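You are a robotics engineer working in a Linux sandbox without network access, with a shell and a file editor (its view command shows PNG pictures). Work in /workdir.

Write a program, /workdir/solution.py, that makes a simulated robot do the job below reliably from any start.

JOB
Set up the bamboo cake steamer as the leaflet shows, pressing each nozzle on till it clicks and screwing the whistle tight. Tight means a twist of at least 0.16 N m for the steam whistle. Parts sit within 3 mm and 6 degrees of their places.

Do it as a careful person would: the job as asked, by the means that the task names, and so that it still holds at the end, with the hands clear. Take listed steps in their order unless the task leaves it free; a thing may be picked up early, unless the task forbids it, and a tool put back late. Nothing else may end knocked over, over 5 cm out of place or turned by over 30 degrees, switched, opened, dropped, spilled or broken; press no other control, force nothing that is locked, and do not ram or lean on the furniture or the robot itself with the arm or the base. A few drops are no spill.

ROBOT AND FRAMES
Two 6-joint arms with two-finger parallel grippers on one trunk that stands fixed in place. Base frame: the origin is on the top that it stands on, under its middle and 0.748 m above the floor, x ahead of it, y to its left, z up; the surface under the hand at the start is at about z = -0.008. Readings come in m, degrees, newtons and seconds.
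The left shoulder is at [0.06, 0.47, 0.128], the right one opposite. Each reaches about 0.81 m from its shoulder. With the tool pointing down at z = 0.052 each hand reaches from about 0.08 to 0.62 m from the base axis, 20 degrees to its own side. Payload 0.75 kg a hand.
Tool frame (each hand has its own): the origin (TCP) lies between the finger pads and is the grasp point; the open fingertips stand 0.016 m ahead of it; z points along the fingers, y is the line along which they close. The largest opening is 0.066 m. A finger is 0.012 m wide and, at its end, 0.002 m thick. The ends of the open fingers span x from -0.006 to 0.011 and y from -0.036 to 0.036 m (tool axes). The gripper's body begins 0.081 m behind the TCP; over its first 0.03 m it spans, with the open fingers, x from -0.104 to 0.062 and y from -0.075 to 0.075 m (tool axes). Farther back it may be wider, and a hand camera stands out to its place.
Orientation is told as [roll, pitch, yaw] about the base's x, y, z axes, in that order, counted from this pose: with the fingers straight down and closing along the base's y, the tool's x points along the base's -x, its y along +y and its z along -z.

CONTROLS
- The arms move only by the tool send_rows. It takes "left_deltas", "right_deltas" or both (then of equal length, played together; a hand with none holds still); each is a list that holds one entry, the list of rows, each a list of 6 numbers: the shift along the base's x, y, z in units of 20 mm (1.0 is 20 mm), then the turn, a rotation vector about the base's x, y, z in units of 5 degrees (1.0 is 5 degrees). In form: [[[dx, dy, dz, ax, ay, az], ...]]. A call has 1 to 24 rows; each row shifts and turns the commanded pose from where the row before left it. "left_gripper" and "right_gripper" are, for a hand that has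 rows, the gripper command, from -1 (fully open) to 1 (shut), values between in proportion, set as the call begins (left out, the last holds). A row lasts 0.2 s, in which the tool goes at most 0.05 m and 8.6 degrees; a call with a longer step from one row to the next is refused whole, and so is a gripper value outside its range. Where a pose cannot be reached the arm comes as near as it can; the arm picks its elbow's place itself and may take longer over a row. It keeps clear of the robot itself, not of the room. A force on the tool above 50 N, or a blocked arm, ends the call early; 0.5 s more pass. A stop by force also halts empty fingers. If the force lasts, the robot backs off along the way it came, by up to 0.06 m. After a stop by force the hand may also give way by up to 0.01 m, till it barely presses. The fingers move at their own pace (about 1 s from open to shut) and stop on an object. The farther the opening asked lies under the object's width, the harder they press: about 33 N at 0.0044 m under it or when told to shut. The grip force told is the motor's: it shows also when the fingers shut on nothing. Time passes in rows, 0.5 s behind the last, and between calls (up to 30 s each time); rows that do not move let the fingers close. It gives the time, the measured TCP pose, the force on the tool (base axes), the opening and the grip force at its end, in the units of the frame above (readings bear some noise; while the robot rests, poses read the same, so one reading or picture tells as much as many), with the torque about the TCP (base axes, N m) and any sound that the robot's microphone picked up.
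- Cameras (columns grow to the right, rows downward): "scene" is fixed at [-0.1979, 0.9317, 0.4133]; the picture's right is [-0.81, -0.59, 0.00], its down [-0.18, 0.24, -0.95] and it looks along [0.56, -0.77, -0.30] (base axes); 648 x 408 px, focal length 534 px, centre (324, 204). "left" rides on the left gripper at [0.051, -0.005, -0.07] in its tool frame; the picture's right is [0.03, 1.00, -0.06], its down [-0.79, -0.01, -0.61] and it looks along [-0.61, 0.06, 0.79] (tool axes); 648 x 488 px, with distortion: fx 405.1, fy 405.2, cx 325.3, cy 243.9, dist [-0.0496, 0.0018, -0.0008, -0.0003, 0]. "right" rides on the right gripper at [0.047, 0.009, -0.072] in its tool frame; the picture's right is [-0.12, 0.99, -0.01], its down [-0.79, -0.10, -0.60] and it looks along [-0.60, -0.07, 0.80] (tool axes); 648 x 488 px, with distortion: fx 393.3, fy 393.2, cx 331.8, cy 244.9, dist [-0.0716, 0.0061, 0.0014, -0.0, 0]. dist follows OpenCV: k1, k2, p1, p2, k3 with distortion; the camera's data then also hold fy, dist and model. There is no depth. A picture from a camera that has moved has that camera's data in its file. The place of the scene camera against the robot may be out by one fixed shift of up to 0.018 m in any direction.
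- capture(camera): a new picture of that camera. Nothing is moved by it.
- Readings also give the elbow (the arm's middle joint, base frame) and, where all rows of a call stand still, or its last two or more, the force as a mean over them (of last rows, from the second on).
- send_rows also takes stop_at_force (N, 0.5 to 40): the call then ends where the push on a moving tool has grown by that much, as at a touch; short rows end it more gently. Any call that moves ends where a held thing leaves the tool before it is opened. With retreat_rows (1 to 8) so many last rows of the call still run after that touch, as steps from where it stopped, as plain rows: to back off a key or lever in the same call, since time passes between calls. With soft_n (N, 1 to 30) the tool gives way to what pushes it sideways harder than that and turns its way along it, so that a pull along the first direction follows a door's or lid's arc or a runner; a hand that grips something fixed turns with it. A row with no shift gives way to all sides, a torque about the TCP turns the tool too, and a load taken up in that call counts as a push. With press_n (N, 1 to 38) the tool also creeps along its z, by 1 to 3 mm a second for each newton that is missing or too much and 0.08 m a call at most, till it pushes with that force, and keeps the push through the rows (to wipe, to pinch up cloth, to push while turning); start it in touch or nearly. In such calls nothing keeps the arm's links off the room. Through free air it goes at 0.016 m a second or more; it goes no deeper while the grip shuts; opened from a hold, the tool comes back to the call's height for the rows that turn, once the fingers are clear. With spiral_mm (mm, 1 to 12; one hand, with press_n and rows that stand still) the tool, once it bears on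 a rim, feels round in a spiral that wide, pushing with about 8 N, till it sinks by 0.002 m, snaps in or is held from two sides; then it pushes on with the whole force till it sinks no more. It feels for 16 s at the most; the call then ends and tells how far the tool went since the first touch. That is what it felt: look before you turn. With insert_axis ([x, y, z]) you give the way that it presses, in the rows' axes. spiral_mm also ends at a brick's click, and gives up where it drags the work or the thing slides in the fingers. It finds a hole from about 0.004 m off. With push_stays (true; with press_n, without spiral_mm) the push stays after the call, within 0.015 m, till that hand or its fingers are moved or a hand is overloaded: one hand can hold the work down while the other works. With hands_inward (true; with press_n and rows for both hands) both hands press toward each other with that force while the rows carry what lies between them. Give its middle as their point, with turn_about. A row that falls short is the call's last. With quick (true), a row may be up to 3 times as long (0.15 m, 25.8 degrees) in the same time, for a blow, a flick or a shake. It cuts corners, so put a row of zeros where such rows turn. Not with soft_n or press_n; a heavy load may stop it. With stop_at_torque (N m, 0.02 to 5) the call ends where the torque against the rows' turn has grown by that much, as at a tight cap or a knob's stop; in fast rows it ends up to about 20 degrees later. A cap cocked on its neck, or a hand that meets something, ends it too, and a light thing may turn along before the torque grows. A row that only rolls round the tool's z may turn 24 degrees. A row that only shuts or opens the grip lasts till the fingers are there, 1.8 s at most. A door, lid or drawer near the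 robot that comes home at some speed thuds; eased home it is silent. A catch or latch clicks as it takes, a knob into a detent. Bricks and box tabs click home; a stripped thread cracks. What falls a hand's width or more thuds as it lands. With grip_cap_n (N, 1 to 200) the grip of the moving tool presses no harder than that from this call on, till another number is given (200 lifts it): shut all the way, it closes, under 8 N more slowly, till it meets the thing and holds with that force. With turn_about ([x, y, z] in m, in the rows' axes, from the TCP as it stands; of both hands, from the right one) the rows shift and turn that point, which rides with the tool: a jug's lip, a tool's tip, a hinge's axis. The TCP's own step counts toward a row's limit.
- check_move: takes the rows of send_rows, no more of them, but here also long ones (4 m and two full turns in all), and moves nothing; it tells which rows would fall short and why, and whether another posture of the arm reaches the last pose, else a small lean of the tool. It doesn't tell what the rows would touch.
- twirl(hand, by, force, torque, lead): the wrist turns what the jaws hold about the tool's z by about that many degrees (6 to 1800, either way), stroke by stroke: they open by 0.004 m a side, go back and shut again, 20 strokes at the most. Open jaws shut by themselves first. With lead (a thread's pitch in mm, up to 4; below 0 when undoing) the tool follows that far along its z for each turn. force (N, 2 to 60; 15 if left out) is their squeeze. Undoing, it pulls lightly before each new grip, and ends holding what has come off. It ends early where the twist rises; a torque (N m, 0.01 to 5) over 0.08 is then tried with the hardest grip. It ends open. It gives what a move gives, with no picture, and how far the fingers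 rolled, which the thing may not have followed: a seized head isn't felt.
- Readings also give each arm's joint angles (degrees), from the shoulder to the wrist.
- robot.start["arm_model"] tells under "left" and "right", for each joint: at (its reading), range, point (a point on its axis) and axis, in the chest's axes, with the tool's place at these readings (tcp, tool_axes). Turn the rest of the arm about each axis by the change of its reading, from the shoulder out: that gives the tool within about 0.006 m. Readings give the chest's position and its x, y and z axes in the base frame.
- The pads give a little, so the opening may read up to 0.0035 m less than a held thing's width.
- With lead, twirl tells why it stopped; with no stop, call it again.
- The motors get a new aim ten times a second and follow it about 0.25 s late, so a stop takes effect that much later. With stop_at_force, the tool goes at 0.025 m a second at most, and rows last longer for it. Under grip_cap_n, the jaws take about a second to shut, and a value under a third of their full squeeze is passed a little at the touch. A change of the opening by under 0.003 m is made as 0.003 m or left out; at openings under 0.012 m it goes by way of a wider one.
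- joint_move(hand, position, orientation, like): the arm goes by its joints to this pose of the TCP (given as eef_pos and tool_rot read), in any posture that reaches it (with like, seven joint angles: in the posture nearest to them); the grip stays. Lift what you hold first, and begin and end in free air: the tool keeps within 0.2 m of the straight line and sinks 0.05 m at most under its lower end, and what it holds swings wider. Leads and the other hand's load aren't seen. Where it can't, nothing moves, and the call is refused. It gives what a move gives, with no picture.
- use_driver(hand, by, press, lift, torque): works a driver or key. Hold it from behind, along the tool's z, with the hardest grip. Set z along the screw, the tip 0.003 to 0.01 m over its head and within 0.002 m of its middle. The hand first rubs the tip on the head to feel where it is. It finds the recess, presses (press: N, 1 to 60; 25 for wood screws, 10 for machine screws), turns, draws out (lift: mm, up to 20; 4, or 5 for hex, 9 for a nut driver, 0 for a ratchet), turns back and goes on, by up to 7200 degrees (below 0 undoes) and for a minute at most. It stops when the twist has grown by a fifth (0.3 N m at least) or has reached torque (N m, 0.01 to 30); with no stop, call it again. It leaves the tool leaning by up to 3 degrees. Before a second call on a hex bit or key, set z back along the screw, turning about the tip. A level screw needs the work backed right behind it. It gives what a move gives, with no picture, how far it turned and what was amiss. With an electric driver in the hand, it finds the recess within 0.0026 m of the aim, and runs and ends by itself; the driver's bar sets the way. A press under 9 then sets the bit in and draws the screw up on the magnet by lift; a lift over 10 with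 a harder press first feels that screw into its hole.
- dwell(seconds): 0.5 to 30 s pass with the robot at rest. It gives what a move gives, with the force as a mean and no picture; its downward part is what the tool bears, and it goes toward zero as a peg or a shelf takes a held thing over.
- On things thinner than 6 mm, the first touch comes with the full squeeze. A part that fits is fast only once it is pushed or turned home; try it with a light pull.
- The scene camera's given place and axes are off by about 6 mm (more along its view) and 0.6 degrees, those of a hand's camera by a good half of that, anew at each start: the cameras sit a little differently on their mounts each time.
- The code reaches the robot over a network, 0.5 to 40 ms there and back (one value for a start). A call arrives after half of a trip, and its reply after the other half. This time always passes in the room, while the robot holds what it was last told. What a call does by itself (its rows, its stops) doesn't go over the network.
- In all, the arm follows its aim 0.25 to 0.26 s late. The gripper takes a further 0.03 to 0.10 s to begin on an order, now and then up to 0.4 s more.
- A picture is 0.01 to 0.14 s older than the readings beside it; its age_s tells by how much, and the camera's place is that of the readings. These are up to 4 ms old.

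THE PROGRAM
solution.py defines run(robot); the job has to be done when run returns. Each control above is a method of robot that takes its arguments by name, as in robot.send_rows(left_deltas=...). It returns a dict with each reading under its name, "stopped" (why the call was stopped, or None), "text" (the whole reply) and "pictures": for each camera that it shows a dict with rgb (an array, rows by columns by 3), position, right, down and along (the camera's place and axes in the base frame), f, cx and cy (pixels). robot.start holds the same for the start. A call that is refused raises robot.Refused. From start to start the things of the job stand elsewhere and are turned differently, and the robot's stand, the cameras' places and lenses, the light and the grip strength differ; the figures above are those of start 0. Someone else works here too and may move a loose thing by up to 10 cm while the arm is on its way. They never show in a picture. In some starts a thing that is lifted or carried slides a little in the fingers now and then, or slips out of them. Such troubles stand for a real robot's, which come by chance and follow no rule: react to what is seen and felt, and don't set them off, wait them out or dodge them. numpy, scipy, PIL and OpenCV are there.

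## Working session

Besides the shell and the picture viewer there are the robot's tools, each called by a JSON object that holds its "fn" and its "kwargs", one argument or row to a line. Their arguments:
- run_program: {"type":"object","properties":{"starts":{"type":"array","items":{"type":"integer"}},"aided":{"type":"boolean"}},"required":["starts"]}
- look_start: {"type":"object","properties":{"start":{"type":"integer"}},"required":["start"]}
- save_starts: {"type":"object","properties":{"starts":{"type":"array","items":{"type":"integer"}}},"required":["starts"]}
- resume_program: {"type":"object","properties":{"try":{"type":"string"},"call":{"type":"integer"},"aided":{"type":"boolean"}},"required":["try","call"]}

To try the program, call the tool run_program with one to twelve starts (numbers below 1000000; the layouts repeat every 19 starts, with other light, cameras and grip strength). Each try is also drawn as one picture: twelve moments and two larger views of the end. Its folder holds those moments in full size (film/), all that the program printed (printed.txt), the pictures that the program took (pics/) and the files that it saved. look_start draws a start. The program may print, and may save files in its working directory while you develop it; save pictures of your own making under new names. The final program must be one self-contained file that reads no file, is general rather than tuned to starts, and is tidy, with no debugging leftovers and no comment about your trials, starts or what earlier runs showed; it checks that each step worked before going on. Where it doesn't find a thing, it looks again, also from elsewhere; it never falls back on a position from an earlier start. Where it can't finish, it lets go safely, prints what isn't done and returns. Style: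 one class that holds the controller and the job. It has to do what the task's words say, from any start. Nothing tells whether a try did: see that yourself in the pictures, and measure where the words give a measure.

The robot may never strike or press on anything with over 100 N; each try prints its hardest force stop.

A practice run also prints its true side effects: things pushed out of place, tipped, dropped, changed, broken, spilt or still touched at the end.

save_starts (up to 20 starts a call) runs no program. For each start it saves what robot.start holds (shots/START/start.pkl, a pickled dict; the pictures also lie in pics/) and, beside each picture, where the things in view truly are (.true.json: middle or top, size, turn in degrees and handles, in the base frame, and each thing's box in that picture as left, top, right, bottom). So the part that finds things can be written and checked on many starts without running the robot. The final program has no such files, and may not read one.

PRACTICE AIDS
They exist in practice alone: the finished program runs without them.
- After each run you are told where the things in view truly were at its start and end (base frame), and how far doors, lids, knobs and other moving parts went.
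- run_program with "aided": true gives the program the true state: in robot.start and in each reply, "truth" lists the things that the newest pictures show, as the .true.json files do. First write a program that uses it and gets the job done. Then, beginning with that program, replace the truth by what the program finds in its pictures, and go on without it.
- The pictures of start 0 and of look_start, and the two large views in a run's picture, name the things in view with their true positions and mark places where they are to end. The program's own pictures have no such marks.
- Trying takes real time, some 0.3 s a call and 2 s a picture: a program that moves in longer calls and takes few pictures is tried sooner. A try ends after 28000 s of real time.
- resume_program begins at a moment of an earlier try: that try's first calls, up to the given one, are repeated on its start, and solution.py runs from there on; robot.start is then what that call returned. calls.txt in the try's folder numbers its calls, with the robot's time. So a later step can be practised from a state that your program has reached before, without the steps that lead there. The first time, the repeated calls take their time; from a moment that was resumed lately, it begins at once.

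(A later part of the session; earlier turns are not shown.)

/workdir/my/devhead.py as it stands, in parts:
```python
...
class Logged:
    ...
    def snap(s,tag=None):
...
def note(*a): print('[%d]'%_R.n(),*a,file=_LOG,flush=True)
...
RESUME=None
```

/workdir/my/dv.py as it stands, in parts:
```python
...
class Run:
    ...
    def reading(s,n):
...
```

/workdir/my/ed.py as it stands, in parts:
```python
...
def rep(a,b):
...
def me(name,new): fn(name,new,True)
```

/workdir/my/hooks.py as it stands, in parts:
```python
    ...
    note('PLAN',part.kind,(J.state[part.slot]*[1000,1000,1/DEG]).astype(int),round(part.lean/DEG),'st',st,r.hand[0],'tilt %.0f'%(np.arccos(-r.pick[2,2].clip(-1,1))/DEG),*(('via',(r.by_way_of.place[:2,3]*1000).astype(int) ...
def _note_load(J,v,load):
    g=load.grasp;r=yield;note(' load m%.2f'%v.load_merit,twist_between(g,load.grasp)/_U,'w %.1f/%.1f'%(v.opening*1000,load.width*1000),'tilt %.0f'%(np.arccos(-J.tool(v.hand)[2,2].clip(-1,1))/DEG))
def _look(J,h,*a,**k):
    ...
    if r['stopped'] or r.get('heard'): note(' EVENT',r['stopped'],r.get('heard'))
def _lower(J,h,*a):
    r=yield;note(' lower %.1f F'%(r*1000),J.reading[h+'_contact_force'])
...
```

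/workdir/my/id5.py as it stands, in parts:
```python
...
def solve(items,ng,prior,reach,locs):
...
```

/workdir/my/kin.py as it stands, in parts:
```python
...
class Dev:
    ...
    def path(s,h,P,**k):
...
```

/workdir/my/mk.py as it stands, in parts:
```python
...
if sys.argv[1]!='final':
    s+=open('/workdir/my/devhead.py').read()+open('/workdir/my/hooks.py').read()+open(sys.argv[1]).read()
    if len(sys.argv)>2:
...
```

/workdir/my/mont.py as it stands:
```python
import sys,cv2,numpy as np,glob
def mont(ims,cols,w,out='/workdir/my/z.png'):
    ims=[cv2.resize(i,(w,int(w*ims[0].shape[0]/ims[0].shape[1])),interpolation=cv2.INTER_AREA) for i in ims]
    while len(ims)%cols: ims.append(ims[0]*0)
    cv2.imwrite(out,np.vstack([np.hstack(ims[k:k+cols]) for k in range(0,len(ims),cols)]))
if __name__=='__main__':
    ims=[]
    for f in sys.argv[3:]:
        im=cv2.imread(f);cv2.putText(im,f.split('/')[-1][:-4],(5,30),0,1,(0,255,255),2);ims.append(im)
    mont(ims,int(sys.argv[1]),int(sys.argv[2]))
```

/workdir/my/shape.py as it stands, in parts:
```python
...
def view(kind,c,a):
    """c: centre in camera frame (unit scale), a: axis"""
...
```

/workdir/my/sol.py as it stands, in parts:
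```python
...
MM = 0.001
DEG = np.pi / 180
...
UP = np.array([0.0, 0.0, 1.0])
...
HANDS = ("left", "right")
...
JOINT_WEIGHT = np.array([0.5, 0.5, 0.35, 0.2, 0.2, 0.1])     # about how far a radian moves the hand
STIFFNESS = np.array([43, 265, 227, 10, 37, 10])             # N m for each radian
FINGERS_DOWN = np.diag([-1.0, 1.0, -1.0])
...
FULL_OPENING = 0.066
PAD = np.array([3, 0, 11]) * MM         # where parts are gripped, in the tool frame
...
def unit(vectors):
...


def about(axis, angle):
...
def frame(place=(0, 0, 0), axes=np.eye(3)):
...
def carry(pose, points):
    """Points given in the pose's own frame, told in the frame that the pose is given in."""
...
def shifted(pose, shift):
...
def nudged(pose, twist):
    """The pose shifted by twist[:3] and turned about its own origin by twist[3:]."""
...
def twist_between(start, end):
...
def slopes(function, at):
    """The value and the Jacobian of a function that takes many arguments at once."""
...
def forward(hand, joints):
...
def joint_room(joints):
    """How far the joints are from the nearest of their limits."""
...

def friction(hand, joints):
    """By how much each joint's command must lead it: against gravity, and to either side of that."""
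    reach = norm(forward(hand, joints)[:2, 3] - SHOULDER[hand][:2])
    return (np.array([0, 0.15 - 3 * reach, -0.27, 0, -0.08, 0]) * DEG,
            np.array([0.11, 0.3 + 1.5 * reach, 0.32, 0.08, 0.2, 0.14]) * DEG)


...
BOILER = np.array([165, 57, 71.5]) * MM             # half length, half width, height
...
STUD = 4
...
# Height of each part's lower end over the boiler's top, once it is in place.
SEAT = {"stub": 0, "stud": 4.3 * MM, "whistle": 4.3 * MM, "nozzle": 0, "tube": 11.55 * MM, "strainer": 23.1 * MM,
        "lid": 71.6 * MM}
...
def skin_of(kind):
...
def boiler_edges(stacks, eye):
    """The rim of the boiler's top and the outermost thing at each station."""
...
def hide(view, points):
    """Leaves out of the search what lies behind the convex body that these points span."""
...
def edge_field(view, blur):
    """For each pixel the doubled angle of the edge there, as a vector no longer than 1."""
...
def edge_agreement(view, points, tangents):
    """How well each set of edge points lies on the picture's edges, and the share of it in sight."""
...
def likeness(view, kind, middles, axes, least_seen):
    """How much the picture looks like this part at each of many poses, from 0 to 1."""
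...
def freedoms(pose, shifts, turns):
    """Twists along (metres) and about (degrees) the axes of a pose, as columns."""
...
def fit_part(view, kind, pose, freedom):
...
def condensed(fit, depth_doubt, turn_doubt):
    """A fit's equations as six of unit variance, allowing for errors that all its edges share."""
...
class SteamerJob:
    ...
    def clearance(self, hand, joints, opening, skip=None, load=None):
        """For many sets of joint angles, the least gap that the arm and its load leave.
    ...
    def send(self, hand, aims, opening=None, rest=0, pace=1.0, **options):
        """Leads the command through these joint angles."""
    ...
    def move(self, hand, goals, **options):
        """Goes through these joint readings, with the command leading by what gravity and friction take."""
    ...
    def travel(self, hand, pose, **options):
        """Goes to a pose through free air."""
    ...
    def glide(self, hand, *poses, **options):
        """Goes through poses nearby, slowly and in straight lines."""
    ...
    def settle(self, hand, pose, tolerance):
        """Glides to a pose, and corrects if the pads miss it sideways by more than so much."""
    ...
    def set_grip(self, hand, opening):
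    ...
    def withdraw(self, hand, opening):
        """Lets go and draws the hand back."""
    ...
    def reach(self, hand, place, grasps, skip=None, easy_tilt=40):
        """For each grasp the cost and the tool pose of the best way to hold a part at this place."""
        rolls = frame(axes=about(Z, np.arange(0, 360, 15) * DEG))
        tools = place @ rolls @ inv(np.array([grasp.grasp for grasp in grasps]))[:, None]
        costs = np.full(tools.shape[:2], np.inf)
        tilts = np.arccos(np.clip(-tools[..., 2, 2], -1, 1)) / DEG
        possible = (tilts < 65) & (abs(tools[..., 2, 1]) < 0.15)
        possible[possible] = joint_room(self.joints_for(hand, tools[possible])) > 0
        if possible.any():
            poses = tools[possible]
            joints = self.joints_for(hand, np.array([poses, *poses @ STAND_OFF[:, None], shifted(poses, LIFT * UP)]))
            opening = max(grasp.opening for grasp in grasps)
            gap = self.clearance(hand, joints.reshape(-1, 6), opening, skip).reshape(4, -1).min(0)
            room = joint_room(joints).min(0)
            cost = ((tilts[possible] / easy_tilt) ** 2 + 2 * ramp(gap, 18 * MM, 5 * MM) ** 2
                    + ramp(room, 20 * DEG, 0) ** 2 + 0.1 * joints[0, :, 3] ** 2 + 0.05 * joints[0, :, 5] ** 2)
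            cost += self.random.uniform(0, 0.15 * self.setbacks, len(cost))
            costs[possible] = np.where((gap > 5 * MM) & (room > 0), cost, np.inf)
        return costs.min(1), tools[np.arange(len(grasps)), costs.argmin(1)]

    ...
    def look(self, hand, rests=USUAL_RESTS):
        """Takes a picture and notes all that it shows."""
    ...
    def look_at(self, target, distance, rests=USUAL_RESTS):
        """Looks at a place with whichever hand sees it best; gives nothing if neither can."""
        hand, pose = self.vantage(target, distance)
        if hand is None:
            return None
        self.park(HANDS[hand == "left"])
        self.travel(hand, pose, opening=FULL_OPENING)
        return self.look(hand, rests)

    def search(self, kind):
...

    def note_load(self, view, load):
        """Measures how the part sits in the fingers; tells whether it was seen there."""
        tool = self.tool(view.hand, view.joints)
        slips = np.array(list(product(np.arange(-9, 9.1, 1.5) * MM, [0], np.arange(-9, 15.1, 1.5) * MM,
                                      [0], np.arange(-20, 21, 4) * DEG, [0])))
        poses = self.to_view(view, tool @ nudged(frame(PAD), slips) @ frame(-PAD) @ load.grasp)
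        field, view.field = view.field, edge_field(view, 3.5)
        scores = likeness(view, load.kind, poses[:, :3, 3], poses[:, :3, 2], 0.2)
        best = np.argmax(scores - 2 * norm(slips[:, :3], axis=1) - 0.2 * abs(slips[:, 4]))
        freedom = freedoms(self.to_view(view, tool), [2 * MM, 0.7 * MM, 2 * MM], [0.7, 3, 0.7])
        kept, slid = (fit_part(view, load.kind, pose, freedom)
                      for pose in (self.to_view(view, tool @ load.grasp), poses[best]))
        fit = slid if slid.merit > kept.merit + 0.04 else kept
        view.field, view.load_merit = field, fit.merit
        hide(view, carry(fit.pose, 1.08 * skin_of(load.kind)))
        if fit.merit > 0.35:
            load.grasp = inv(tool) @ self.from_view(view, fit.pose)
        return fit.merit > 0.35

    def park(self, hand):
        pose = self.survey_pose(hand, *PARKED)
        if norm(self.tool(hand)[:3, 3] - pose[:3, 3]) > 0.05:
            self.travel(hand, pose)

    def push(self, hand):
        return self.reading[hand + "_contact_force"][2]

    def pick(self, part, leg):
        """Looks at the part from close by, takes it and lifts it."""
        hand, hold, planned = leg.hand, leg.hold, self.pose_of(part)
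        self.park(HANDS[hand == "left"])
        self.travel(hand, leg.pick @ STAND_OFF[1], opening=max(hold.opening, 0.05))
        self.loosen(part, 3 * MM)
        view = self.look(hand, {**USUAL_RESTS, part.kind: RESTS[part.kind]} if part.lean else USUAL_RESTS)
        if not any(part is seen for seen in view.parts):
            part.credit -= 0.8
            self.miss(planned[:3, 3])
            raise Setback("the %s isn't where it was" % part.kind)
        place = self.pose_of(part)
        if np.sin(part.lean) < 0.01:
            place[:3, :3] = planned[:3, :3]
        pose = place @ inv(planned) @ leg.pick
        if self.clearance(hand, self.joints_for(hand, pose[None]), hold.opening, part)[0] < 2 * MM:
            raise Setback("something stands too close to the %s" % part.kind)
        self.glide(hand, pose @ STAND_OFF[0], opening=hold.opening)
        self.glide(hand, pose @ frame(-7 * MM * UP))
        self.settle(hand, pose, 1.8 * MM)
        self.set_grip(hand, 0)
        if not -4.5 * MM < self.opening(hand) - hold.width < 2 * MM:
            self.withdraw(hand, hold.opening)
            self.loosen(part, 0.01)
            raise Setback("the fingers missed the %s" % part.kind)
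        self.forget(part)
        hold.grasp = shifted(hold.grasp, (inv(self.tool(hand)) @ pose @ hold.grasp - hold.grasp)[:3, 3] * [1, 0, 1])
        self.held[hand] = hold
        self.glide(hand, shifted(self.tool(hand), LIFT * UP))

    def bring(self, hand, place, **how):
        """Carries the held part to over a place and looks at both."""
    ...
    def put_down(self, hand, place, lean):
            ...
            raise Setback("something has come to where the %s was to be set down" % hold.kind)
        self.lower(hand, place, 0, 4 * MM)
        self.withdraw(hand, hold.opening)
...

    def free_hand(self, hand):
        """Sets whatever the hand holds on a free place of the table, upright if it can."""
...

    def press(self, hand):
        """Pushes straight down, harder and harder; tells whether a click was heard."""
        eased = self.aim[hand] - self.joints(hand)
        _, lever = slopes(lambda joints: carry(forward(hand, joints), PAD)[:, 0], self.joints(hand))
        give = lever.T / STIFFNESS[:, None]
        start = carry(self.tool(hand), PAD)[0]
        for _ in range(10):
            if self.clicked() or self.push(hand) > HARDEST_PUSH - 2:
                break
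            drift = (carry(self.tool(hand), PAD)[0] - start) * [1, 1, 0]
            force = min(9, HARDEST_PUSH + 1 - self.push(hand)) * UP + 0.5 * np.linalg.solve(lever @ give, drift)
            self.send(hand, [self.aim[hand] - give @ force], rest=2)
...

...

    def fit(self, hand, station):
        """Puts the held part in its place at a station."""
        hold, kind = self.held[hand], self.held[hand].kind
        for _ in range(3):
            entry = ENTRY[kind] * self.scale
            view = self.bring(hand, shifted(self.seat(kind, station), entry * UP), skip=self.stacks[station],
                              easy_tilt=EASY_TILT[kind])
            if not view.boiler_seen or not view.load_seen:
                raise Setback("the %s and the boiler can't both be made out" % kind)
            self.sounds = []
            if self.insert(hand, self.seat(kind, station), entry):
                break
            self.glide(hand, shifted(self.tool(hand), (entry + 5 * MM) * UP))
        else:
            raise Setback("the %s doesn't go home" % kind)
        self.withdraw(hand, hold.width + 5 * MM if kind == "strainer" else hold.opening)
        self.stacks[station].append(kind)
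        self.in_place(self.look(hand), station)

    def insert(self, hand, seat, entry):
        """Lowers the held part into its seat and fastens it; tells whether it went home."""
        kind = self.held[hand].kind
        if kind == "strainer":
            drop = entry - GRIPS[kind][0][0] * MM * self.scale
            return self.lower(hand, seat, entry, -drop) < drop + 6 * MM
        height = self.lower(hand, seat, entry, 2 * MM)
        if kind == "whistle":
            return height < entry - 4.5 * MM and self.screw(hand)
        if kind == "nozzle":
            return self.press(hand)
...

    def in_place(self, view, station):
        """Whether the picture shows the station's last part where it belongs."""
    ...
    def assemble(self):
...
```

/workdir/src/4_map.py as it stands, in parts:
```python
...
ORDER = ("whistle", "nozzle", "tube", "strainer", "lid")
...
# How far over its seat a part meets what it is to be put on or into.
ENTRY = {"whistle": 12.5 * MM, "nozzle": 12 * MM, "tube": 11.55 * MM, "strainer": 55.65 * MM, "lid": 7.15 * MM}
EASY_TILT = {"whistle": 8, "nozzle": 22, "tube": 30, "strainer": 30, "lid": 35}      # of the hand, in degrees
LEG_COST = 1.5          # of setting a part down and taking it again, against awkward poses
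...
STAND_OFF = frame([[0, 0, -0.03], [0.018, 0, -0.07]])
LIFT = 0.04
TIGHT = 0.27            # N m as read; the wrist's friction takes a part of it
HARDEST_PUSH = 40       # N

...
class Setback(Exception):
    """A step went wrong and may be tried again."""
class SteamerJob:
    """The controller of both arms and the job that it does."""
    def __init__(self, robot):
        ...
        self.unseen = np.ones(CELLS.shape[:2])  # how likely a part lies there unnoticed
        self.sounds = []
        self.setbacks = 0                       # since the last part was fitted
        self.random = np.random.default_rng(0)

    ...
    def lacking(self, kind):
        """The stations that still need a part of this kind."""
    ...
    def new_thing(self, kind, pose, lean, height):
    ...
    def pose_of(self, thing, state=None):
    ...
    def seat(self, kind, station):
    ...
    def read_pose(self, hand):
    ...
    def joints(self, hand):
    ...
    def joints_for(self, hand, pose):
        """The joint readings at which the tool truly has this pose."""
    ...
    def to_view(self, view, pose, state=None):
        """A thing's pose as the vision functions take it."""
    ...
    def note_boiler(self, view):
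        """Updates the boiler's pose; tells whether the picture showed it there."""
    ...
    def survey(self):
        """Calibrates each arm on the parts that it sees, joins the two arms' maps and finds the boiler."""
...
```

```bash
cd /workdir && python - <<'E'
import sys;sys.path.insert(0,'my')
from ed import *
rep('np.array([43, 265, 227, 10, 37, 10])             #','np.array([180, 330, 400, 90, 100, 15])           #')
rep('''def friction(hand, joints):''','''def levers(hand, joints):
    """How far the pads move along x, y and z for a radian of each joint."""
    return slopes(lambda angles: carry(forward(hand, angles), PAD)[:, 0], joints)[1]


def friction(hand, joints):''')
me('note_load','''
    def note_load(self, view, load):
        """Measures how the part sits in the fingers; tells whether it was seen there."""
        tool = self.tool(view.hand, view.joints)

        def grasp(slip):
            return nudged(frame(PAD), slip) @ frame(-PAD) @ load.grasp

        slips = np.array(list(product(np.arange(-12, 12.1, 1.5) * MM, [0], np.arange(-9, 21.1, 1.5) * MM,
                                      [0], np.arange(-24, 25, 4) * DEG, [0])))
        poses = self.to_view(view, tool @ grasp(slips))
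        field, view.field = view.field, edge_field(view, 3.5)
        scores = likeness(view, load.kind, poses[:, :3, 3], poses[:, :3, 2], 0.2)
        best = np.argmax(scores - 2 * norm(slips[:, :3], axis=1) - 0.2 * abs(slips[:, 4]))
        freedom = freedoms(self.to_view(view, tool), [2 * MM, 0.7 * MM, 2 * MM], [0.7, 3, 0.7])
        kept, slid = (fit_part(view, load.kind, pose, freedom)
                      for pose in (self.to_view(view, tool @ load.grasp), poses[best]))
        fit = slid if slid.merit > kept.merit + 0.1 else kept
        view.field, view.load_merit = field, (kept.merit, slid.merit)
        hide(view, carry(fit.pose, 1.08 * skin_of(load.kind)))
        if fit.merit < 0.35:
            return False
        equations = condensed(fit, 0.03, 2 * DEG)
        twist, slope = slopes(lambda slip: twist_between(fit.pose, self.to_view(view, tool @ grasp(slip))), np.zeros(6))
        doubt = np.array([MM, 0.5 * MM, MM, 0.5 * DEG, 2 * DEG, 0.5 * DEG])
        if norm(np.cross(twist[:3], unit(fit.pose[:3, 3]))) > 1.5 * MM or norm(twist[3:]) > 6 * DEG:
            doubt[::2] *= 6
        rows = np.vstack([equations[:, :6] @ slope, np.diag(1 / doubt)])
        load.grasp = grasp(np.linalg.lstsq(rows, np.r_[equations @ np.r_[-twist, 1], np.zeros(6)], rcond=None)[0])
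        return True
''')
me('lower','''
    def lower(self, hand, place, entry, end, till_touch=True):
        """Lowers the held part toward a place; returns the height over it at which it touched or stopped.

        At the height entry it has to be lined up, and at the height end it is to be let go.
        """
        load = self.tool(hand) @ self.held[hand].grasp
        turn = Rotation.align_vectors(place[:3, 2], load[:3, 2])[0].as_matrix()
        pose = frame(place[:3, 3], turn @ load[:3, :3]) @ inv(self.held[hand].grasp)
        above = entry + np.array([9, 3.5, 2.5, 1.5]) * MM
        below = end - np.array([0.5, 2.5, 4.5, 7] if till_touch else [0]) * MM
        free, miss = min(self.push(hand), 2), np.inf
        for height in [*above, *np.arange(entry - 4 * MM, end + 2 * MM, -15 * MM), *below]:
            if height in above[2:] and miss < (MM if entry else 4 * MM):
                continue
            self.glide(hand, shifted(pose, height * UP))
            offset = (carry(self.tool(hand), PAD) - carry(pose, PAD))[0]
            miss = norm(offset[:2])
            if self.push(hand) > max(free, 0) + 5:
                self.bear(hand, 3)
                break
        return offset[2]
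''')
rep('''    def pick(self, part, leg):''','''    def bear(self, hand, force, shift=np.zeros(3)):
        """Changes the downward push of a hand in touch, each joint's command by its own share of the load."""
        lever = levers(hand, self.joints(hand))
        give = lever.T / STIFFNESS[:, None]
        change = (self.push(hand) - force) * UP + np.linalg.solve(lever @ give, shift)
        self.send(hand, [self.aim[hand] + give @ change], rest=2)

    def pick(self, part, leg):''')
rep('self.lower(hand, place, 0, 4 * MM)','self.lower(hand, place, 0, 0)')
me('press','''
    def press(self, hand):
        """Pushes straight down, harder and harder; tells whether a click was heard."""
        start = carry(self.tool(hand), PAD)[0]
        for force in np.r_[12:HARDEST_PUSH:7, HARDEST_PUSH, HARDEST_PUSH]:
            if self.heard("snap", "click"):
                break
            self.bear(hand, force, (start - carry(self.tool(hand), PAD)[0]) * [0.5, 0.5, 0])
        self.bear(hand, 2)
        return self.heard("snap", "click")
''')
me('clicked','''
    def heard(self, *words):
        return any(word in sound for sound in self.sounds for word in words)
''')
me('insert','''
    def insert(self, hand, seat, entry):
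        """Lowers the held part into its seat and fastens it; tells whether it went home."""
        kind = self.held[hand].kind
        end = STOP_SHORT.get(kind, 0) * self.scale
        height = self.lower(hand, seat, entry, end, till_touch=kind != "strainer")
        if height > min((entry + end) / 2, end + 8 * MM):
            return False
        return self.screw(hand) if kind == "whistle" else self.press(hand) if kind == "nozzle" else True
''')
rep('''EASY_TILT =''','''# How far over its seat a part meets its thread or its catch, or the fingers can follow it no further.
STOP_SHORT = {"whistle": 4.6 * MM, "nozzle": 6 * MM, "strainer": 17.5 * MM}
EASY_TILT =''')
rep('0.1 * joints[0, :, 3] ** 2','0.3 * joints[0, :, 3] ** 2')
s=open('my/hooks.py').read().replace("' load m%.2f'%","' load m%.2f %.2f'%");open('my/hooks.py','w').write(s)
E
cat > my/m7.py <<'E'
def screw(J,h):
    _R.snap('screw');hold=J.held[h];J.look(h);J.held[h]=None
    c=J.seat('whistle',4)[:3,3];P=J.tool(h);tot=0
    def at(a,dz=0):
        p=frame(c,about(Z,a*DEG))@frame(-c)@P;p[2,3]=J.tool(h)[2,3]+dz;return p
    def say(a):
        r=J.reading;note(a,tot,'z%.1f'%(J.tool(h)[2,3]*1000),r[h+'_torque'],r[h+'_contact_force'],'lead %.1f'%((J.aim[h]-J.joints(h))[5]/DEG),[(t.get('middle'),t.get('turn_deg',t.get('turn'))) for t in r.get('truth',[]) if 'whis' in t['name']])
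    a=0;n=0
    for k in range(14):
        while a>-60:
            st=60 if tot<780 else 15 if n==0 else 3
            a-=st;tot+=st;J.glide(h,at(a,-st/360*.0015),rest=2);say(a)
            if n or abs(J.reading[h+'_torque'][2])>.1: n+=1
            if n>22: break
        if n>22: break
        J.set_grip(h,hold.width+.008);a=60;J.glide(h,at(a));J.set_grip(h,0)
    J.set_grip(h,hold.width+.008);say(a);note([t for t in J.reading['truth'] if 'whis' in t['name']])
    J.withdraw(h,hold.opening);J.stacks[4].append('whistle');J.in_place(J.look(h),4);raise KeyboardInterrupt
SteamerJob.screw=screw
def main(J):
    J.survey()
    try: J.assemble()
    except KeyboardInterrupt: pass
E
python my/mk.py my/m7.py
```

```text
(no output)
```

{"fn": "run_program", "kwargs": {
  "starts": [8],
  "aided": true
}}

```text
start 8: the program ran to its end; ended at 163 s after 105 calls; force stops 0; side effects: putu whistle is still touched; picture: runs/017_start8/film.png
truly, at the start (base frame, m): cake boiler middle [0.394, 0.003, 0.039], turned -89.0 degrees; bamboo tube middle [0.36, 0.238, 0.027], turned 29.0 degrees; bamboo tube middle [0.566, 0.527, 0.027], turned 40.0 degrees; tube strainer middle [0.056, -0.09, 0.014], turned 112.0 degrees; tube lid middle [0.543, -0.337, 0.006], turned 25.0 degrees; bamboo tube middle [0.462, 0.394, 0.027], turned 115.0 degrees; tube strainer middle [0.199, 0.322, 0.014], turned 155.0 degrees; tube lid middle [0.22, 0.035, 0.006], turned 116.0 degrees; bamboo tube middle [0.429, 0.283, 0.027], turned -83.0 degrees; tube strainer middle [0.198, -0.332, 0.014], turned 179.0 degrees; steam nozzle middle [0.372, 0.385, 0.004], turned -108.0 degrees; steam nozzle middle [0.658, 0.374, 0.004], turned -113.0 degrees; steam nozzle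 middle [0.593, 0.38, 0.004], turned 3.0 degrees; steam whistle middle [0.354, -0.258, 0.004], turned 7.0 degrees; leaflet middle [0.612, 0.02, 0.121], turned -99.0 degrees
truly, at the end (base frame, m): cake boiler middle [0.394, 0.003, 0.039], turned -89.0 degrees; bamboo tube middle [0.36, 0.238, 0.027], turned 29.0 degrees; tube strainer middle [0.155, 0.104, 0.014], turned -103.0 degrees; tube lid middle [0.179, -0.082, 0.006], turned -149.0 degrees; bamboo tube middle [0.566, 0.527, 0.027], turned 40.0 degrees; tube strainer middle [0.056, -0.09, 0.014], turned 112.0 degrees; tube lid middle [0.543, -0.337, 0.006], turned 25.0 degrees; bamboo tube middle [0.462, 0.394, 0.027], turned 115.0 degrees; tube strainer middle [0.199, 0.322, 0.014], turned 155.0 degrees; tube lid middle [0.22, 0.035, 0.006], turned 116.0 degrees; bamboo tube middle [0.429, 0.283, 0.027], turned -83.0 degrees; tube strainer middle [0.198, -0.332, 0.014], turned 179.0 degrees; tube lid middle [0.285, -0.313, 0.006], turned -31.0 degrees; steam nozzle middle [0.372, 0.385, 0.004], turned -108.0 degrees; steam nozzle middle [0.658, 0.374, 0.004], turned -113.0 degrees; steam nozzle middle [0.593, 0.38, 0.004], turned 3.0 degrees
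ion.py", line 1399, in fit
    if self.insert(hand, self.seat(kind, station), entry):
       ~~~~~~~~~~~^^^^^^^^^^^^^^^^^^^^^^^^^^^^^^^^^^^^^^^
  File "solution.py", line 1412, in insert
    height = self.lower(hand, seat, entry, end, till_touch=kind != "strainer")
  File "solution.py", line 1492, in w
    pre=after(J,*a,**k);next(pre);r=f(J,*a,**k)
TypeError: _lower() got an unexpected keyword argument 'till_touch'

calls 105 cpu 47
```

```bash
cd /workdir && cut -c1-420 runs/017*/dev.txt | grep -v look
```

```text
[58] PLAN whistle [ 356 -257    7] 96 st 4 r tilt 1 via [ 105 -204] 96
[68]  load m0.66 0.66 [-0.5  0.1 -0.4  0.   0.5  0. ] w 18.3/19.5 tilt 1
[73]  lower 0.1 F [-0.5, -4.5, 11.6]
[76] PLAN whistle [ 104 -206    0] 96 st 4 r tilt 46 via [ 105 -204] 0
[87]  load m0.76 0.62 [ 0.1 -0.1 -0.3 -0.   0.1  0. ] w 18.2/19.5 tilt 50
[92]  lower -0.0 F [-0.4, -1.2, -0.4]
[95] PLAN whistle [ 105 -204    0] 0 st 4 r tilt 0
[105]  load m0.67 0.67 [-0.  -0.1 -0.2 -0.  -0.1  0. ] w 27.3/28.4 tilt 0
```

```bash
cd /workdir && sed -i 's/def _lower(J,h,\*a)/def _lower(J,h,*a,**k)/' my/hooks.py && python - <<'E'
s=open('my/m7.py').read().replace("    J.survey()\n    try: J.assemble()","    try: J.fit('right',4)");open('my/m7.py','w').write(s)
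E
python my/mk.py my/m7.py runs/017_start8 104
```

```text
(no output)
```

{"fn": "resume_program", "kwargs": {
  "try": "017_start8",
  "call": 104,
  "aided": true
}}

```text
start 8: the program ran to its end; ended at 301 s after 85 calls; force stops 0; side effects: none; picture: runs/018_start8/film.png
truly, at the start (base frame, m): cake boiler middle [0.394, 0.003, 0.039], turned -89.0 degrees; bamboo tube middle [0.36, 0.238, 0.027], turned 29.0 degrees; bamboo tube middle [0.566, 0.527, 0.027], turned 40.0 degrees; tube strainer middle [0.056, -0.09, 0.014], turned 112.0 degrees; tube lid middle [0.543, -0.337, 0.006], turned 25.0 degrees; bamboo tube middle [0.462, 0.394, 0.027], turned 115.0 degrees; tube strainer middle [0.199, 0.322, 0.014], turned 155.0 degrees; tube lid middle [0.22, 0.035, 0.006], turned 116.0 degrees; bamboo tube middle [0.429, 0.283, 0.027], turned -83.0 degrees; tube strainer middle [0.198, -0.332, 0.014], turned 179.0 degrees; steam nozzle middle [0.372, 0.385, 0.004], turned -108.0 degrees; steam nozzle middle [0.658, 0.374, 0.004], turned -113.0 degrees; steam nozzle middle [0.593, 0.38, 0.004], turned 3.0 degrees; steam whistle middle [0.354, -0.258, 0.004], turned 7.0 degrees; leaflet middle [0.612, 0.02, 0.121], turned -99.0 degrees
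truly, at the end (base frame, m): cake boiler middle [0.394, 0.003, 0.039], turned -90.0 degrees; bamboo tube middle [0.36, 0.238, 0.027], turned 29.0 degrees; tube strainer middle [0.155, 0.104, 0.014], turned -103.0 degrees; tube lid middle [0.179, -0.082, 0.006], turned -149.0 degrees; bamboo tube middle [0.566, 0.527, 0.027], turned 40.0 degrees; tube strainer middle [0.056, -0.09, 0.014], turned 112.0 degrees; tube lid middle [0.543, -0.337, 0.006], turned 25.0 degrees; bamboo tube middle [0.462, 0.394, 0.027], turned 115.0 degrees; tube strainer middle [0.199, 0.322, 0.014], turned 155.0 degrees; tube lid middle [0.22, 0.035, 0.006], turned 116.0 degrees; bamboo tube middle [0.429, 0.283, 0.027], turned -83.0 degrees; tube strainer middle [0.198, -0.332, 0.014], turned 179.0 degrees; tube lid middle [0.285, -0.313, 0.006], turned -31.0 degrees; steam nozzle middle [0.372, 0.385, 0.004], turned -108.0 degrees; steam nozzle middle [0.658, 0.374, 0.004], turned -113.0 degrees; steam nozzle middle [0.593, 0.38, 0.004], turned 3.0 degrees
calls 189 cpu 1
```

```bash
cd /workdir && cut -c1-420 runs/018*/dev.txt | grep -v look
```

```text
[107]  load m0.68 0.68 [-0.  -0.1 -0.2 -0.  -0.  -0. ] w 27.3/28.4 tilt 0
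[114]  lower 4.6 F [-1.4, -2.9, 9.8]
[115]  load m0.72 0.72 [ 0.   0.  -0.1  0.  -0.   0. ] w 27.3/28.4 tilt 0
[116] -60 60 z96.6 [0.19, 0.03, 0.02] [0.6, -1.0, -3.8] lead 0.2 [(None, None)]
[120] 0 120 z95.3 [0.0, 0.0, 0.02] [-0.5, -1.7, -0.4] lead 0.1 [(None, None)]
[121] -60 180 z95.2 [0.28, -0.04, 0.04] [-0.6, -1.7, 0.5] lead 0.2 [(None, None)]
[125] 0 240 z94.8 [0.13, 0.03, 0.05] [-3.7, -4.8, 0.6] lead 0.2 [(None, None)]
[126] -60 300 z94.8 [0.28, 0.03, 0.04] [-2.0, -3.0, 0.9] lead 0.3 [(None, None)]
[130] 0 360 z94.7 [0.18, -0.02, 0.03] [-3.3, -4.7, 0.7] lead 0.2 [(None, None)]
[131] -60 420 z94.3 [-0.2, 0.16, 0.02] [1.5, 1.4, 5.6] lead 0.5 [(None, None)]
[135] 0 480 z95.0 [0.2, -0.03, 0.04] [-4.3, -6.4, 0.0] lead 0.2 [(None, None)]
[136] -60 540 z94.5 [-0.15, 0.19, 0.02] [0.2, 0.3, 5.3] lead 0.2 [(None, None)]
[140] 0 600 z93.3 [0.15, -0.3, 0.04] [-2.1, -2.3, -0.3] lead 0.2 [(None, None)]
[141] -60 660 z93.0 [0.0, 0.0, 0.04] [-0.7, -3.7, 0.6] lead 0.2 [(None, None)]
[145] 0 720 z93.9 [-0.15, 0.05, 0.03] [1.3, 1.4, -4.5] lead 0.6 [(None, None)]
[146] -60 780 z93.5 [0.2, 0.26, 0.05] [2.4, 1.7, 6.2] lead -0.1 [(None, None)]
[150] 45 795 z93.2 [-0.01, 0.06, 0.03] [-1.6, -0.7, -0.3] lead 0.3 [(None, None)]
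[151] 30 810 z93.1 [0.1, -0.2, 0.02] [-3.0, -2.1, 0.1] lead 0.1 [(None, None)]
[152] 15 825 z93.1 [0.02, -0.43, 0.04] [-5.8, -3.1, 0.5] lead 0.2 [(None, None)]
[153] 0 840 z92.8 [-0.13, 0.1, 0.0] [3.4, 3.6, 6.2] lead 0.1 [(None, None)]
[154] -15 855 z92.7 [-0.04, -0.07, 0.02] [-2.1, -0.1, 0.6] lead 0.1 [(None, None)]
[155] -30 870 z92.9 [0.07, -0.09, 0.03] [-1.5, -1.8, -0.3] lead 0.1 [(None, None)]
[156] -45 885 z92.8 [0.22, -0.17, 0.02] [0.8, -1.5, 1.1] lead 0.1 [(None, None)]
[157] -60 900 z92.7 [0.4, -0.07, 0.03] [1.8, -0.1, 0.0] lead 0.2 [(None, None)]
[161] 45 915 z92.7 [-0.18, 0.12, 0.05] [-0.3, -0.7, 0.7] lead 0.1 [(None, None)]
[162] 30 930 z92.7 [-0.03, -0.25, 0.03] [-7.2, -4.4, -0.4] lead 0.3 [(None, None)]
[163] 15 945 z92.6 [-0.02, -0.03, 0.13] [-3.2, -2.2, 0.1] lead 0.4 [(None, None)]
[164] 12 948 z92.4 [-0.24, -0.09, 0.13] [-1.6, 1.5, 5.2] lead 0.8 [(None, None)]
[165] 9 951 z92.4 [-0.1, 0.31, 0.14] [0.7, 2.9, 4.9] lead 0.6 [(None, None)]
[166] 6 954 z92.4 [0.04, 0.27, 0.2] [2.9, 4.8, 3.4] lead 0.7 [(None, None)]
[167] 3 957 z92.5 [-0.04, 0.31, 0.24] [1.5, 5.5, 4.6] lead 0.7 [(None, None)]
[168] 0 960 z92.5 [0.16, -0.16, 0.17] [-5.5, -2.2, 0.7] lead 0.9 [(None, None)]
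[169] -3 963 z92.5 [0.11, -0.07, 0.46] [-6.2, -1.2, 0.2] lead 2.0 [(None, None)]
[170] -6 966 z92.7 [0.05, -0.03, 0.59] [-5.5, -0.7, -0.6] lead 2.5 [(None, None)]
[171] -9 969 z92.7 [0.11, 0.04, 0.66] [-4.1, 0.4, 0.8] lead 2.6 [(None, None)]
[172] -12 972 z92.7 [0.05, 0.02, 0.54] [-1.6, 0.7, 0.6] lead 2.2 [(None, None)]
[173] -15 975 z92.7 [0.07, -0.02, 0.52] [-2.7, 0.0, 1.3] lead 2.3 [(None, None)]
[174] -18 978 z92.7 [0.11, -0.06, 0.44] [-3.8, -0.3, 0.0] lead 1.8 [(None, None)]
[175] -21 981 z92.6 [-0.1, 0.15, 0.32] [-0.8, 1.8, 5.6] lead 1.3 [(None, None)]
[176] -24 984 z92.5 [-0.04, 0.04, 0.36] [-1.0, 0.7, 4.9] lead 1.1 [(None, None)]
[177] -27 987 z92.4 [-0.17, 0.04, 0.29] [2.1, 4.0, 6.5] lead 1.3 [(None, None)]
[178] -30 990 z92.5 [0.23, 0.03, 0.3] [0.7, -0.1, 1.8] lead 1.1 [(None, None)]
[179] -33 993 z92.5 [0.03, -0.15, 0.44] [0.6, 0.2, 0.6] lead 2.0 [(None, None)]
[180] -36 996 z92.5 [0.1, -0.13, 0.57] [-0.9, -1.5, 0.0] lead 2.4 [(None, None)]
[181] -39 999 z92.4 [0.07, 0.01, 0.7] [-0.2, -0.9, 0.5] lead 2.6 [(None, None)]
[182] -42 1002 z92.5 [-0.09, 0.09, 0.57] [-3.3, -4.1, 1.9] lead 2.1 [(None, None)]
[183] -45 1005 z92.7 [-0.07, 0.09, 0.45] [-4.6, -5.9, 1.8] lead 1.6 [(None, None)]
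[184] -48 1008 z92.7 [-0.12, 0.15, 0.37] [-4.3, -6.0, 3.3] lead 1.2 [(None, None)]
[185] -51 1011 z92.7 [-0.13, 0.11, 0.38] [0.2, -4.1, 5.0] lead 1.7 [(None, None)]
[186] -51 1011 z92.5 [0.0, -0.03, 0.02] [-1.6, -2.0, -0.1] lead -0.1 [(None, None)]
[186] [{'name': 'steam whistle', 'centre': [0.395, -0.139, 0.106], 'size': [0.029, 0.029, 0.065], 'yaw': 119.0, 'tilt': 0, 'foot_top_z': [0.074, 0.139]}]
[189]  check whistle True m0.71 q0.70 [-1.2 -1.   1.5  0.2  0.  -0. ]
```

```bash
cd /workdir && python - <<'E'
import sys;sys.path.insert(0,'my')
from dv import *
R=Run('018')
for n in [115,116,121,126,131,136,141,146,157]+list(range(161,188)):
    t=[t for t in R[n][2]['truth'] if 'whis' in t['name']][0];print((n,int(t['yaw']),t['tilt'],t['foot_top_z'][0],R.reading(n)['right_torque'][2]),end=' ')
print([t for t in R[189][2]['truth'] if 'boil' in t['name'] or 'whis' in t['name']])
E
tail -2 runs/018*/dev.txt; python my/dv.py o 018 2 648 115 189
```

```text
(115, -3, 0, 0.077, -0.02) (116, -63, 0, 0.077, 0.02) (121, 177, 0, 0.077, 0.04) (126, 58, 0, 0.076, 0.04) (131, -62, 0, 0.076, 0.02) (136, 178, 0, 0.075, 0.02) (141, 58, 0, 0.075, 0.04) (146, -62, 0, 0.075, 0.05) (157, 179, 0, 0.074, 0.03) (161, 164, 0, 0.074, 0.05) (162, 149, 0, 0.074, 0.03) (163, 134, 0, 0.074, 0.13) (164, 132, 0, 0.074, 0.13) (165, 129, 0, 0.074, 0.14) (166, 126, 0, 0.074, 0.2) (167, 123, 0, 0.074, 0.24) (168, 120, 0, 0.074, 0.17) (169, 119, 0, 0.074, 0.46) (170, 119, 0, 0.074, 0.59) (171, 119, 0, 0.074, 0.66) (172, 119, 0, 0.074, 0.54) (173, 119, 0, 0.074, 0.52) (174, 119, 0, 0.074, 0.44) (175, 119, 0, 0.074, 0.32) (176, 119, 0, 0.074, 0.36) (177, 119, 0, 0.074, 0.29) (178, 119, 0, 0.074, 0.3) (179, 119, 0, 0.074, 0.44) (180, 119, 0, 0.074, 0.57) (181, 119, 0, 0.074, 0.7) (182, 119, 0, 0.074, 0.57)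 (183, 119, 0, 0.074, 0.45) (184, 119, 0, 0.074, 0.37) (185, 119, 0, 0.074, 0.38) (186, 119, 0, 0.074, 0.02) (187, 119, 0, 0.074, 0.0) [{'name': 'cake boiler', 'centre': [0.394, 0.003, 0.039], 'size': [0.354, 0.123, 0.095], 'yaw': -90.0, 'tilt': 0, 'foot_top_z': [-0.009, 0.086]}, {'name': 'steam whistle', 'centre': [0.395, -0.139, 0.106], 'size': [0.029, 0.029, 0.065], 'yaw': 119.0, 'tilt': 0, 'foot_top_z': [0.074, 0.139]}]
[189]   look r [-0.  -0.1 -0. ]  [0, 0, 0, 0, 0]
[189]  check whistle True m0.71 q0.70 [-1.2 -1.   1.5  0.2  0.  -0. ]
```

View /workdir/my/z.png

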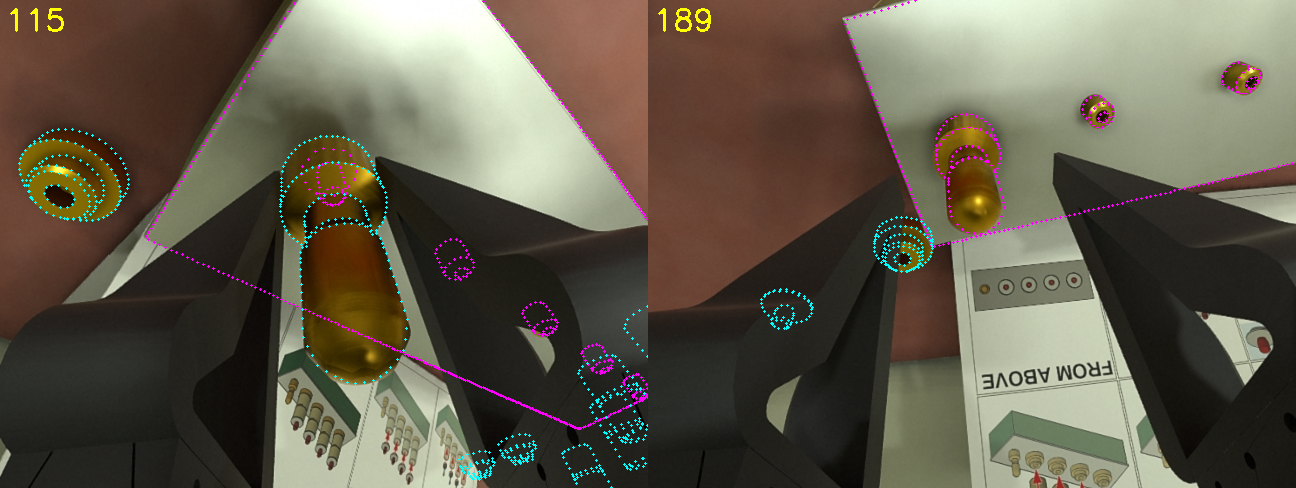

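```bash
cd /workdir && python - <<'E'
import sys;sys.path.insert(0,'my')
from ed import *
rep('"stud": 4.3 * MM, "whistle": 4.3 * MM','"stud": 4.3 * MM, "whistle": 5.6 * MM')
rep('ENTRY = {"whistle": 12.5 * MM','ENTRY = {"whistle": 11.2 * MM');rep('{"whistle": 4.6 * MM','{"whistle": 3.3 * MM')
rep('EASY_TILT = {"whistle": 8,','EASY_TILT = {"whistle": 15,')
rep('''TIGHT = 0.27            # N m as read; the wrist's friction takes a part of it
''','''TIGHT = 0.16 + 0.07     # N m: what is asked, and the most that the wrist's friction adds to the reading
''')
rep('''        self.sounds = []
        self.setbacks''','''        self.tight = False
        self.sounds = []
        self.setbacks''')
rep('''        self.travel(hand, pose, opening=FULL_OPENING)
        return self.look(hand, rests)
''','''        self.travel(hand, pose, opening=None if self.held[hand] else FULL_OPENING)
        return self.look(hand, rests)

    def find_boiler_again(self):
        """Looks for the boiler round the place where it stood."""
        old = self.pose_of(self.boiler)
        views = [view for view in (self.look_at(end, 0.28) for end in carry(old, np.eye(3)[:1] * [[0.08], [-0.08]])) if view]
        steps = np.arange(-0.132, 0.133, 4 * MM)
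        shifts = np.array(list(product(steps, steps, [0])))
        guesses = []
        for view in views:
            view.field = edge_field(view, 3.5)
        for turned in old @ frame(axes=about(Z, np.arange(-36, 37, 2) * DEG)):
            scores = np.zeros(len(shifts))
            for view in views:
                poses = self.to_view(view, shifted(turned, shifts))
                points, tangents = boiler_edges(self.stacks, inv(self.to_view(view, turned))[:3, 3])
                scores += np.prod(edge_agreement(view, carry(poses, points[::3]), tangents[::3] @ poses[0, :3, :3].T), 0)
            guesses.append((scores.max(), shifted(turned, shifts[scores.argmax()])))
        self.boiler = self.new_thing("boiler", max(guesses, key=lambda guess: guess[0])[1], 0.0, BOILER[2])
        if not sum(self.note_boiler(view) for view in views):
            self.boiler = self.new_thing("boiler", old, 0.0, BOILER[2])
            raise Setback("the boiler can't be made out")
''')
me('fit','''
    def fit(self, hand, station):
        """Puts the held part in its place at a station."""
        hold, kind = self.held[hand], self.held[hand].kind
        for _ in range(3):
            entry = ENTRY[kind] * self.scale
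            view = self.bring(hand, shifted(self.seat(kind, station), entry * UP), skip=self.stacks[station],
                              easy_tilt=EASY_TILT[kind])
            self.sounds = []
            if not view.load_seen:
                raise Setback("the %s can't be made out in the fingers" % kind)
            if not view.boiler_seen:
                self.find_boiler_again()
            elif self.insert(hand, self.seat(kind, station), entry):
                break
            else:
                self.glide(hand, shifted(self.tool(hand), (entry + 5 * MM) * UP))
        else:
            raise Setback("the %s doesn't go home" % kind)
        self.stacks[station].append(kind)
        self.withdraw(hand, hold.width + 5 * MM if kind == "strainer" else hold.opening)
        self.in_place(self.look(hand), station)
''')
rep('''        if height > min((entry + end) / 2, end + 8 * MM):
            return False
        return self.screw(hand) if kind == "whistle" else self.press(hand) if kind == "nozzle" else True
''','''        return height < min((entry + end) / 2, end + 8 * MM) and (kind != "nozzle" or self.press(hand))

    def tighten(self):
        """Takes the whistle that sits on the stud and screws it down, stroke by stroke, till it is tight."""
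        axis, stack = shifted(self.seat("whistle", STUD), 2 * MM * UP), self.stacks[STUD]
        grasps = [grasp for grasp in self.grasps("whistle") if grasp.for_fitting]
        choices = [(cost, hand, tool) for hand in HANDS for cost, tool in zip(*self.reach(hand, axis, grasps, stack, 8))]
        cost, hand, pose = min(choices, key=lambda choice: choice[0])
        if not np.isfinite(cost):
            raise Setback("no hand gets at the whistle")
        self.park(HANDS[hand == "left"])
        self.travel(hand, pose @ STAND_OFF[1], opening=0.05)
        if not self.look(hand).boiler_seen:
            self.find_boiler_again()
            raise Setback("the boiler isn't where it was")
        grip, opening = inv(axis) @ pose, grasps[0].width + 9 * MM
        turns = frame(axes=about(Z, np.arange(120, -121, -5) * DEG))
        arc = shifted(self.seat("whistle", STUD), 2 * MM * UP) @ turns @ grip
        joints, middle = self.joints_for(hand, arc), len(arc) // 2
        barred = np.flatnonzero((joint_room(joints) < 0) | (self.clearance(hand, joints, opening, stack) < 5 * MM))
        first, last = barred[barred < middle].max(initial=-1) + 1, barred[barred > middle].min(initial=len(arc)) - 1
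        if last - first < 6:
            raise Setback("there is no room to turn the whistle")
        self.glide(hand, arc[middle] @ frame(-0.055 * UP), arc[middle] @ frame(-7 * MM * UP))
        self.sounds, turned, twists = [], 0, []
        while turned < 2000:
            self.settle(hand, arc[first], 1.2 * MM)
            self.set_grip(hand, 0)
            if abs(self.opening(hand) + MM - grasps[0].width) > 3 * MM:
                raise Setback("the fingers missed the whistle")
            step = first
            while step < last:
                stride = min(1 if max(twists[-2:], default=0) > 0.1 else 6, last - step)
                step, turned = step + stride, turned + 5 * stride
                sink = self.tool(hand)[2, 3] - arc[step, 2, 3] - (0.4 * MM if self.push(hand) < 3 else 0)
                self.glide(hand, shifted(arc[step], sink * UP))
                twists.append(-self.read_pose(hand)[:3, 2] @ self.reading[hand + "_torque"])
                if twists[-1] > 1.5 * TIGHT or np.sum(np.array(twists[-12:]) > TIGHT) >= 4:
                    self.withdraw(hand, 0.055)
                    self.tight = self.in_place(self.look(hand), STUD) or True
                    print("whistle tightened to %.2f N m after %d degrees" % (max(twists[-12:]), turned))
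                    return
            self.set_grip(hand, opening)
            self.move(hand, joints[last:first:-1][1::3])
        raise Setback("the whistle doesn't get tight")
''')
me('assemble','''
    def recover(self):
        """After a setback: empties the hands and gets them into free air."""
        for hand in HANDS:
            if not self.held[hand] and self.clearance(hand, self.joints(hand)[None], self.opening(hand))[0] < 0.01:
                self.withdraw(hand, self.opening(hand) + 8 * MM)
        for hand in HANDS:
            if self.held[hand]:
                self.free_hand(hand)

    def persist(self, step, *arguments):
        """Does a step, trying again after setbacks."""
        for self.setbacks in range(MOST_TRIES):
            try:
                if self.setbacks:
                    self.recover()
                return step(*arguments)
            except Setback as setback:
                if self.setbacks == MOST_TRIES - 1:
                    raise
                print("trying again:", setback)

    def assemble(self):
        for kind in ORDER:
            while self.lacking(kind):
                self.persist(self.supply, kind)
            if not self.tight:
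                self.persist(self.tighten)
        for hand in HANDS:
            self.park(hand)
''')
rep('''LIFT = 0.04
''','''LIFT = 0.04
MOST_TRIES = 7
''')
E
cat > my/m9.py <<'E'
def main(J):
    if not RESUME: J.survey()
    J.assemble()
E
cat > my/ev.py <<'E'
"""short digest of dev.txt"""
import sys,glob,re
for d in sorted(glob.glob('/workdir/runs/'+sys.argv[1]+('' if 'start' in sys.argv[1] else '*'))):
    L=open(d+'/dev.txt').read().split('\n');print('==',d.split('/')[-1],'plans',sum('PLAN' in l for l in L),'looks',sum(' look ' in l for l in L),'snaps',sum('snap' in l for l in L))
    for l in L:
        x=[float(a) for a in re.findall(r'-?\d+\.\d*',l)]
        if 'SETBACK' in l or 'NOTE' in l or ('EVENT' in l and 'None snap' not in l) or ('check' in l and 'False' in l) or (' load' in l and (max(x[:2])<.45 or max(map(abs,x[2:5]))>2.5 or abs(x[6])>5)): print(re.sub(' +',' ',l)[:200])
E
python my/mk.py my/m9.py
```

```text
(no output)
```

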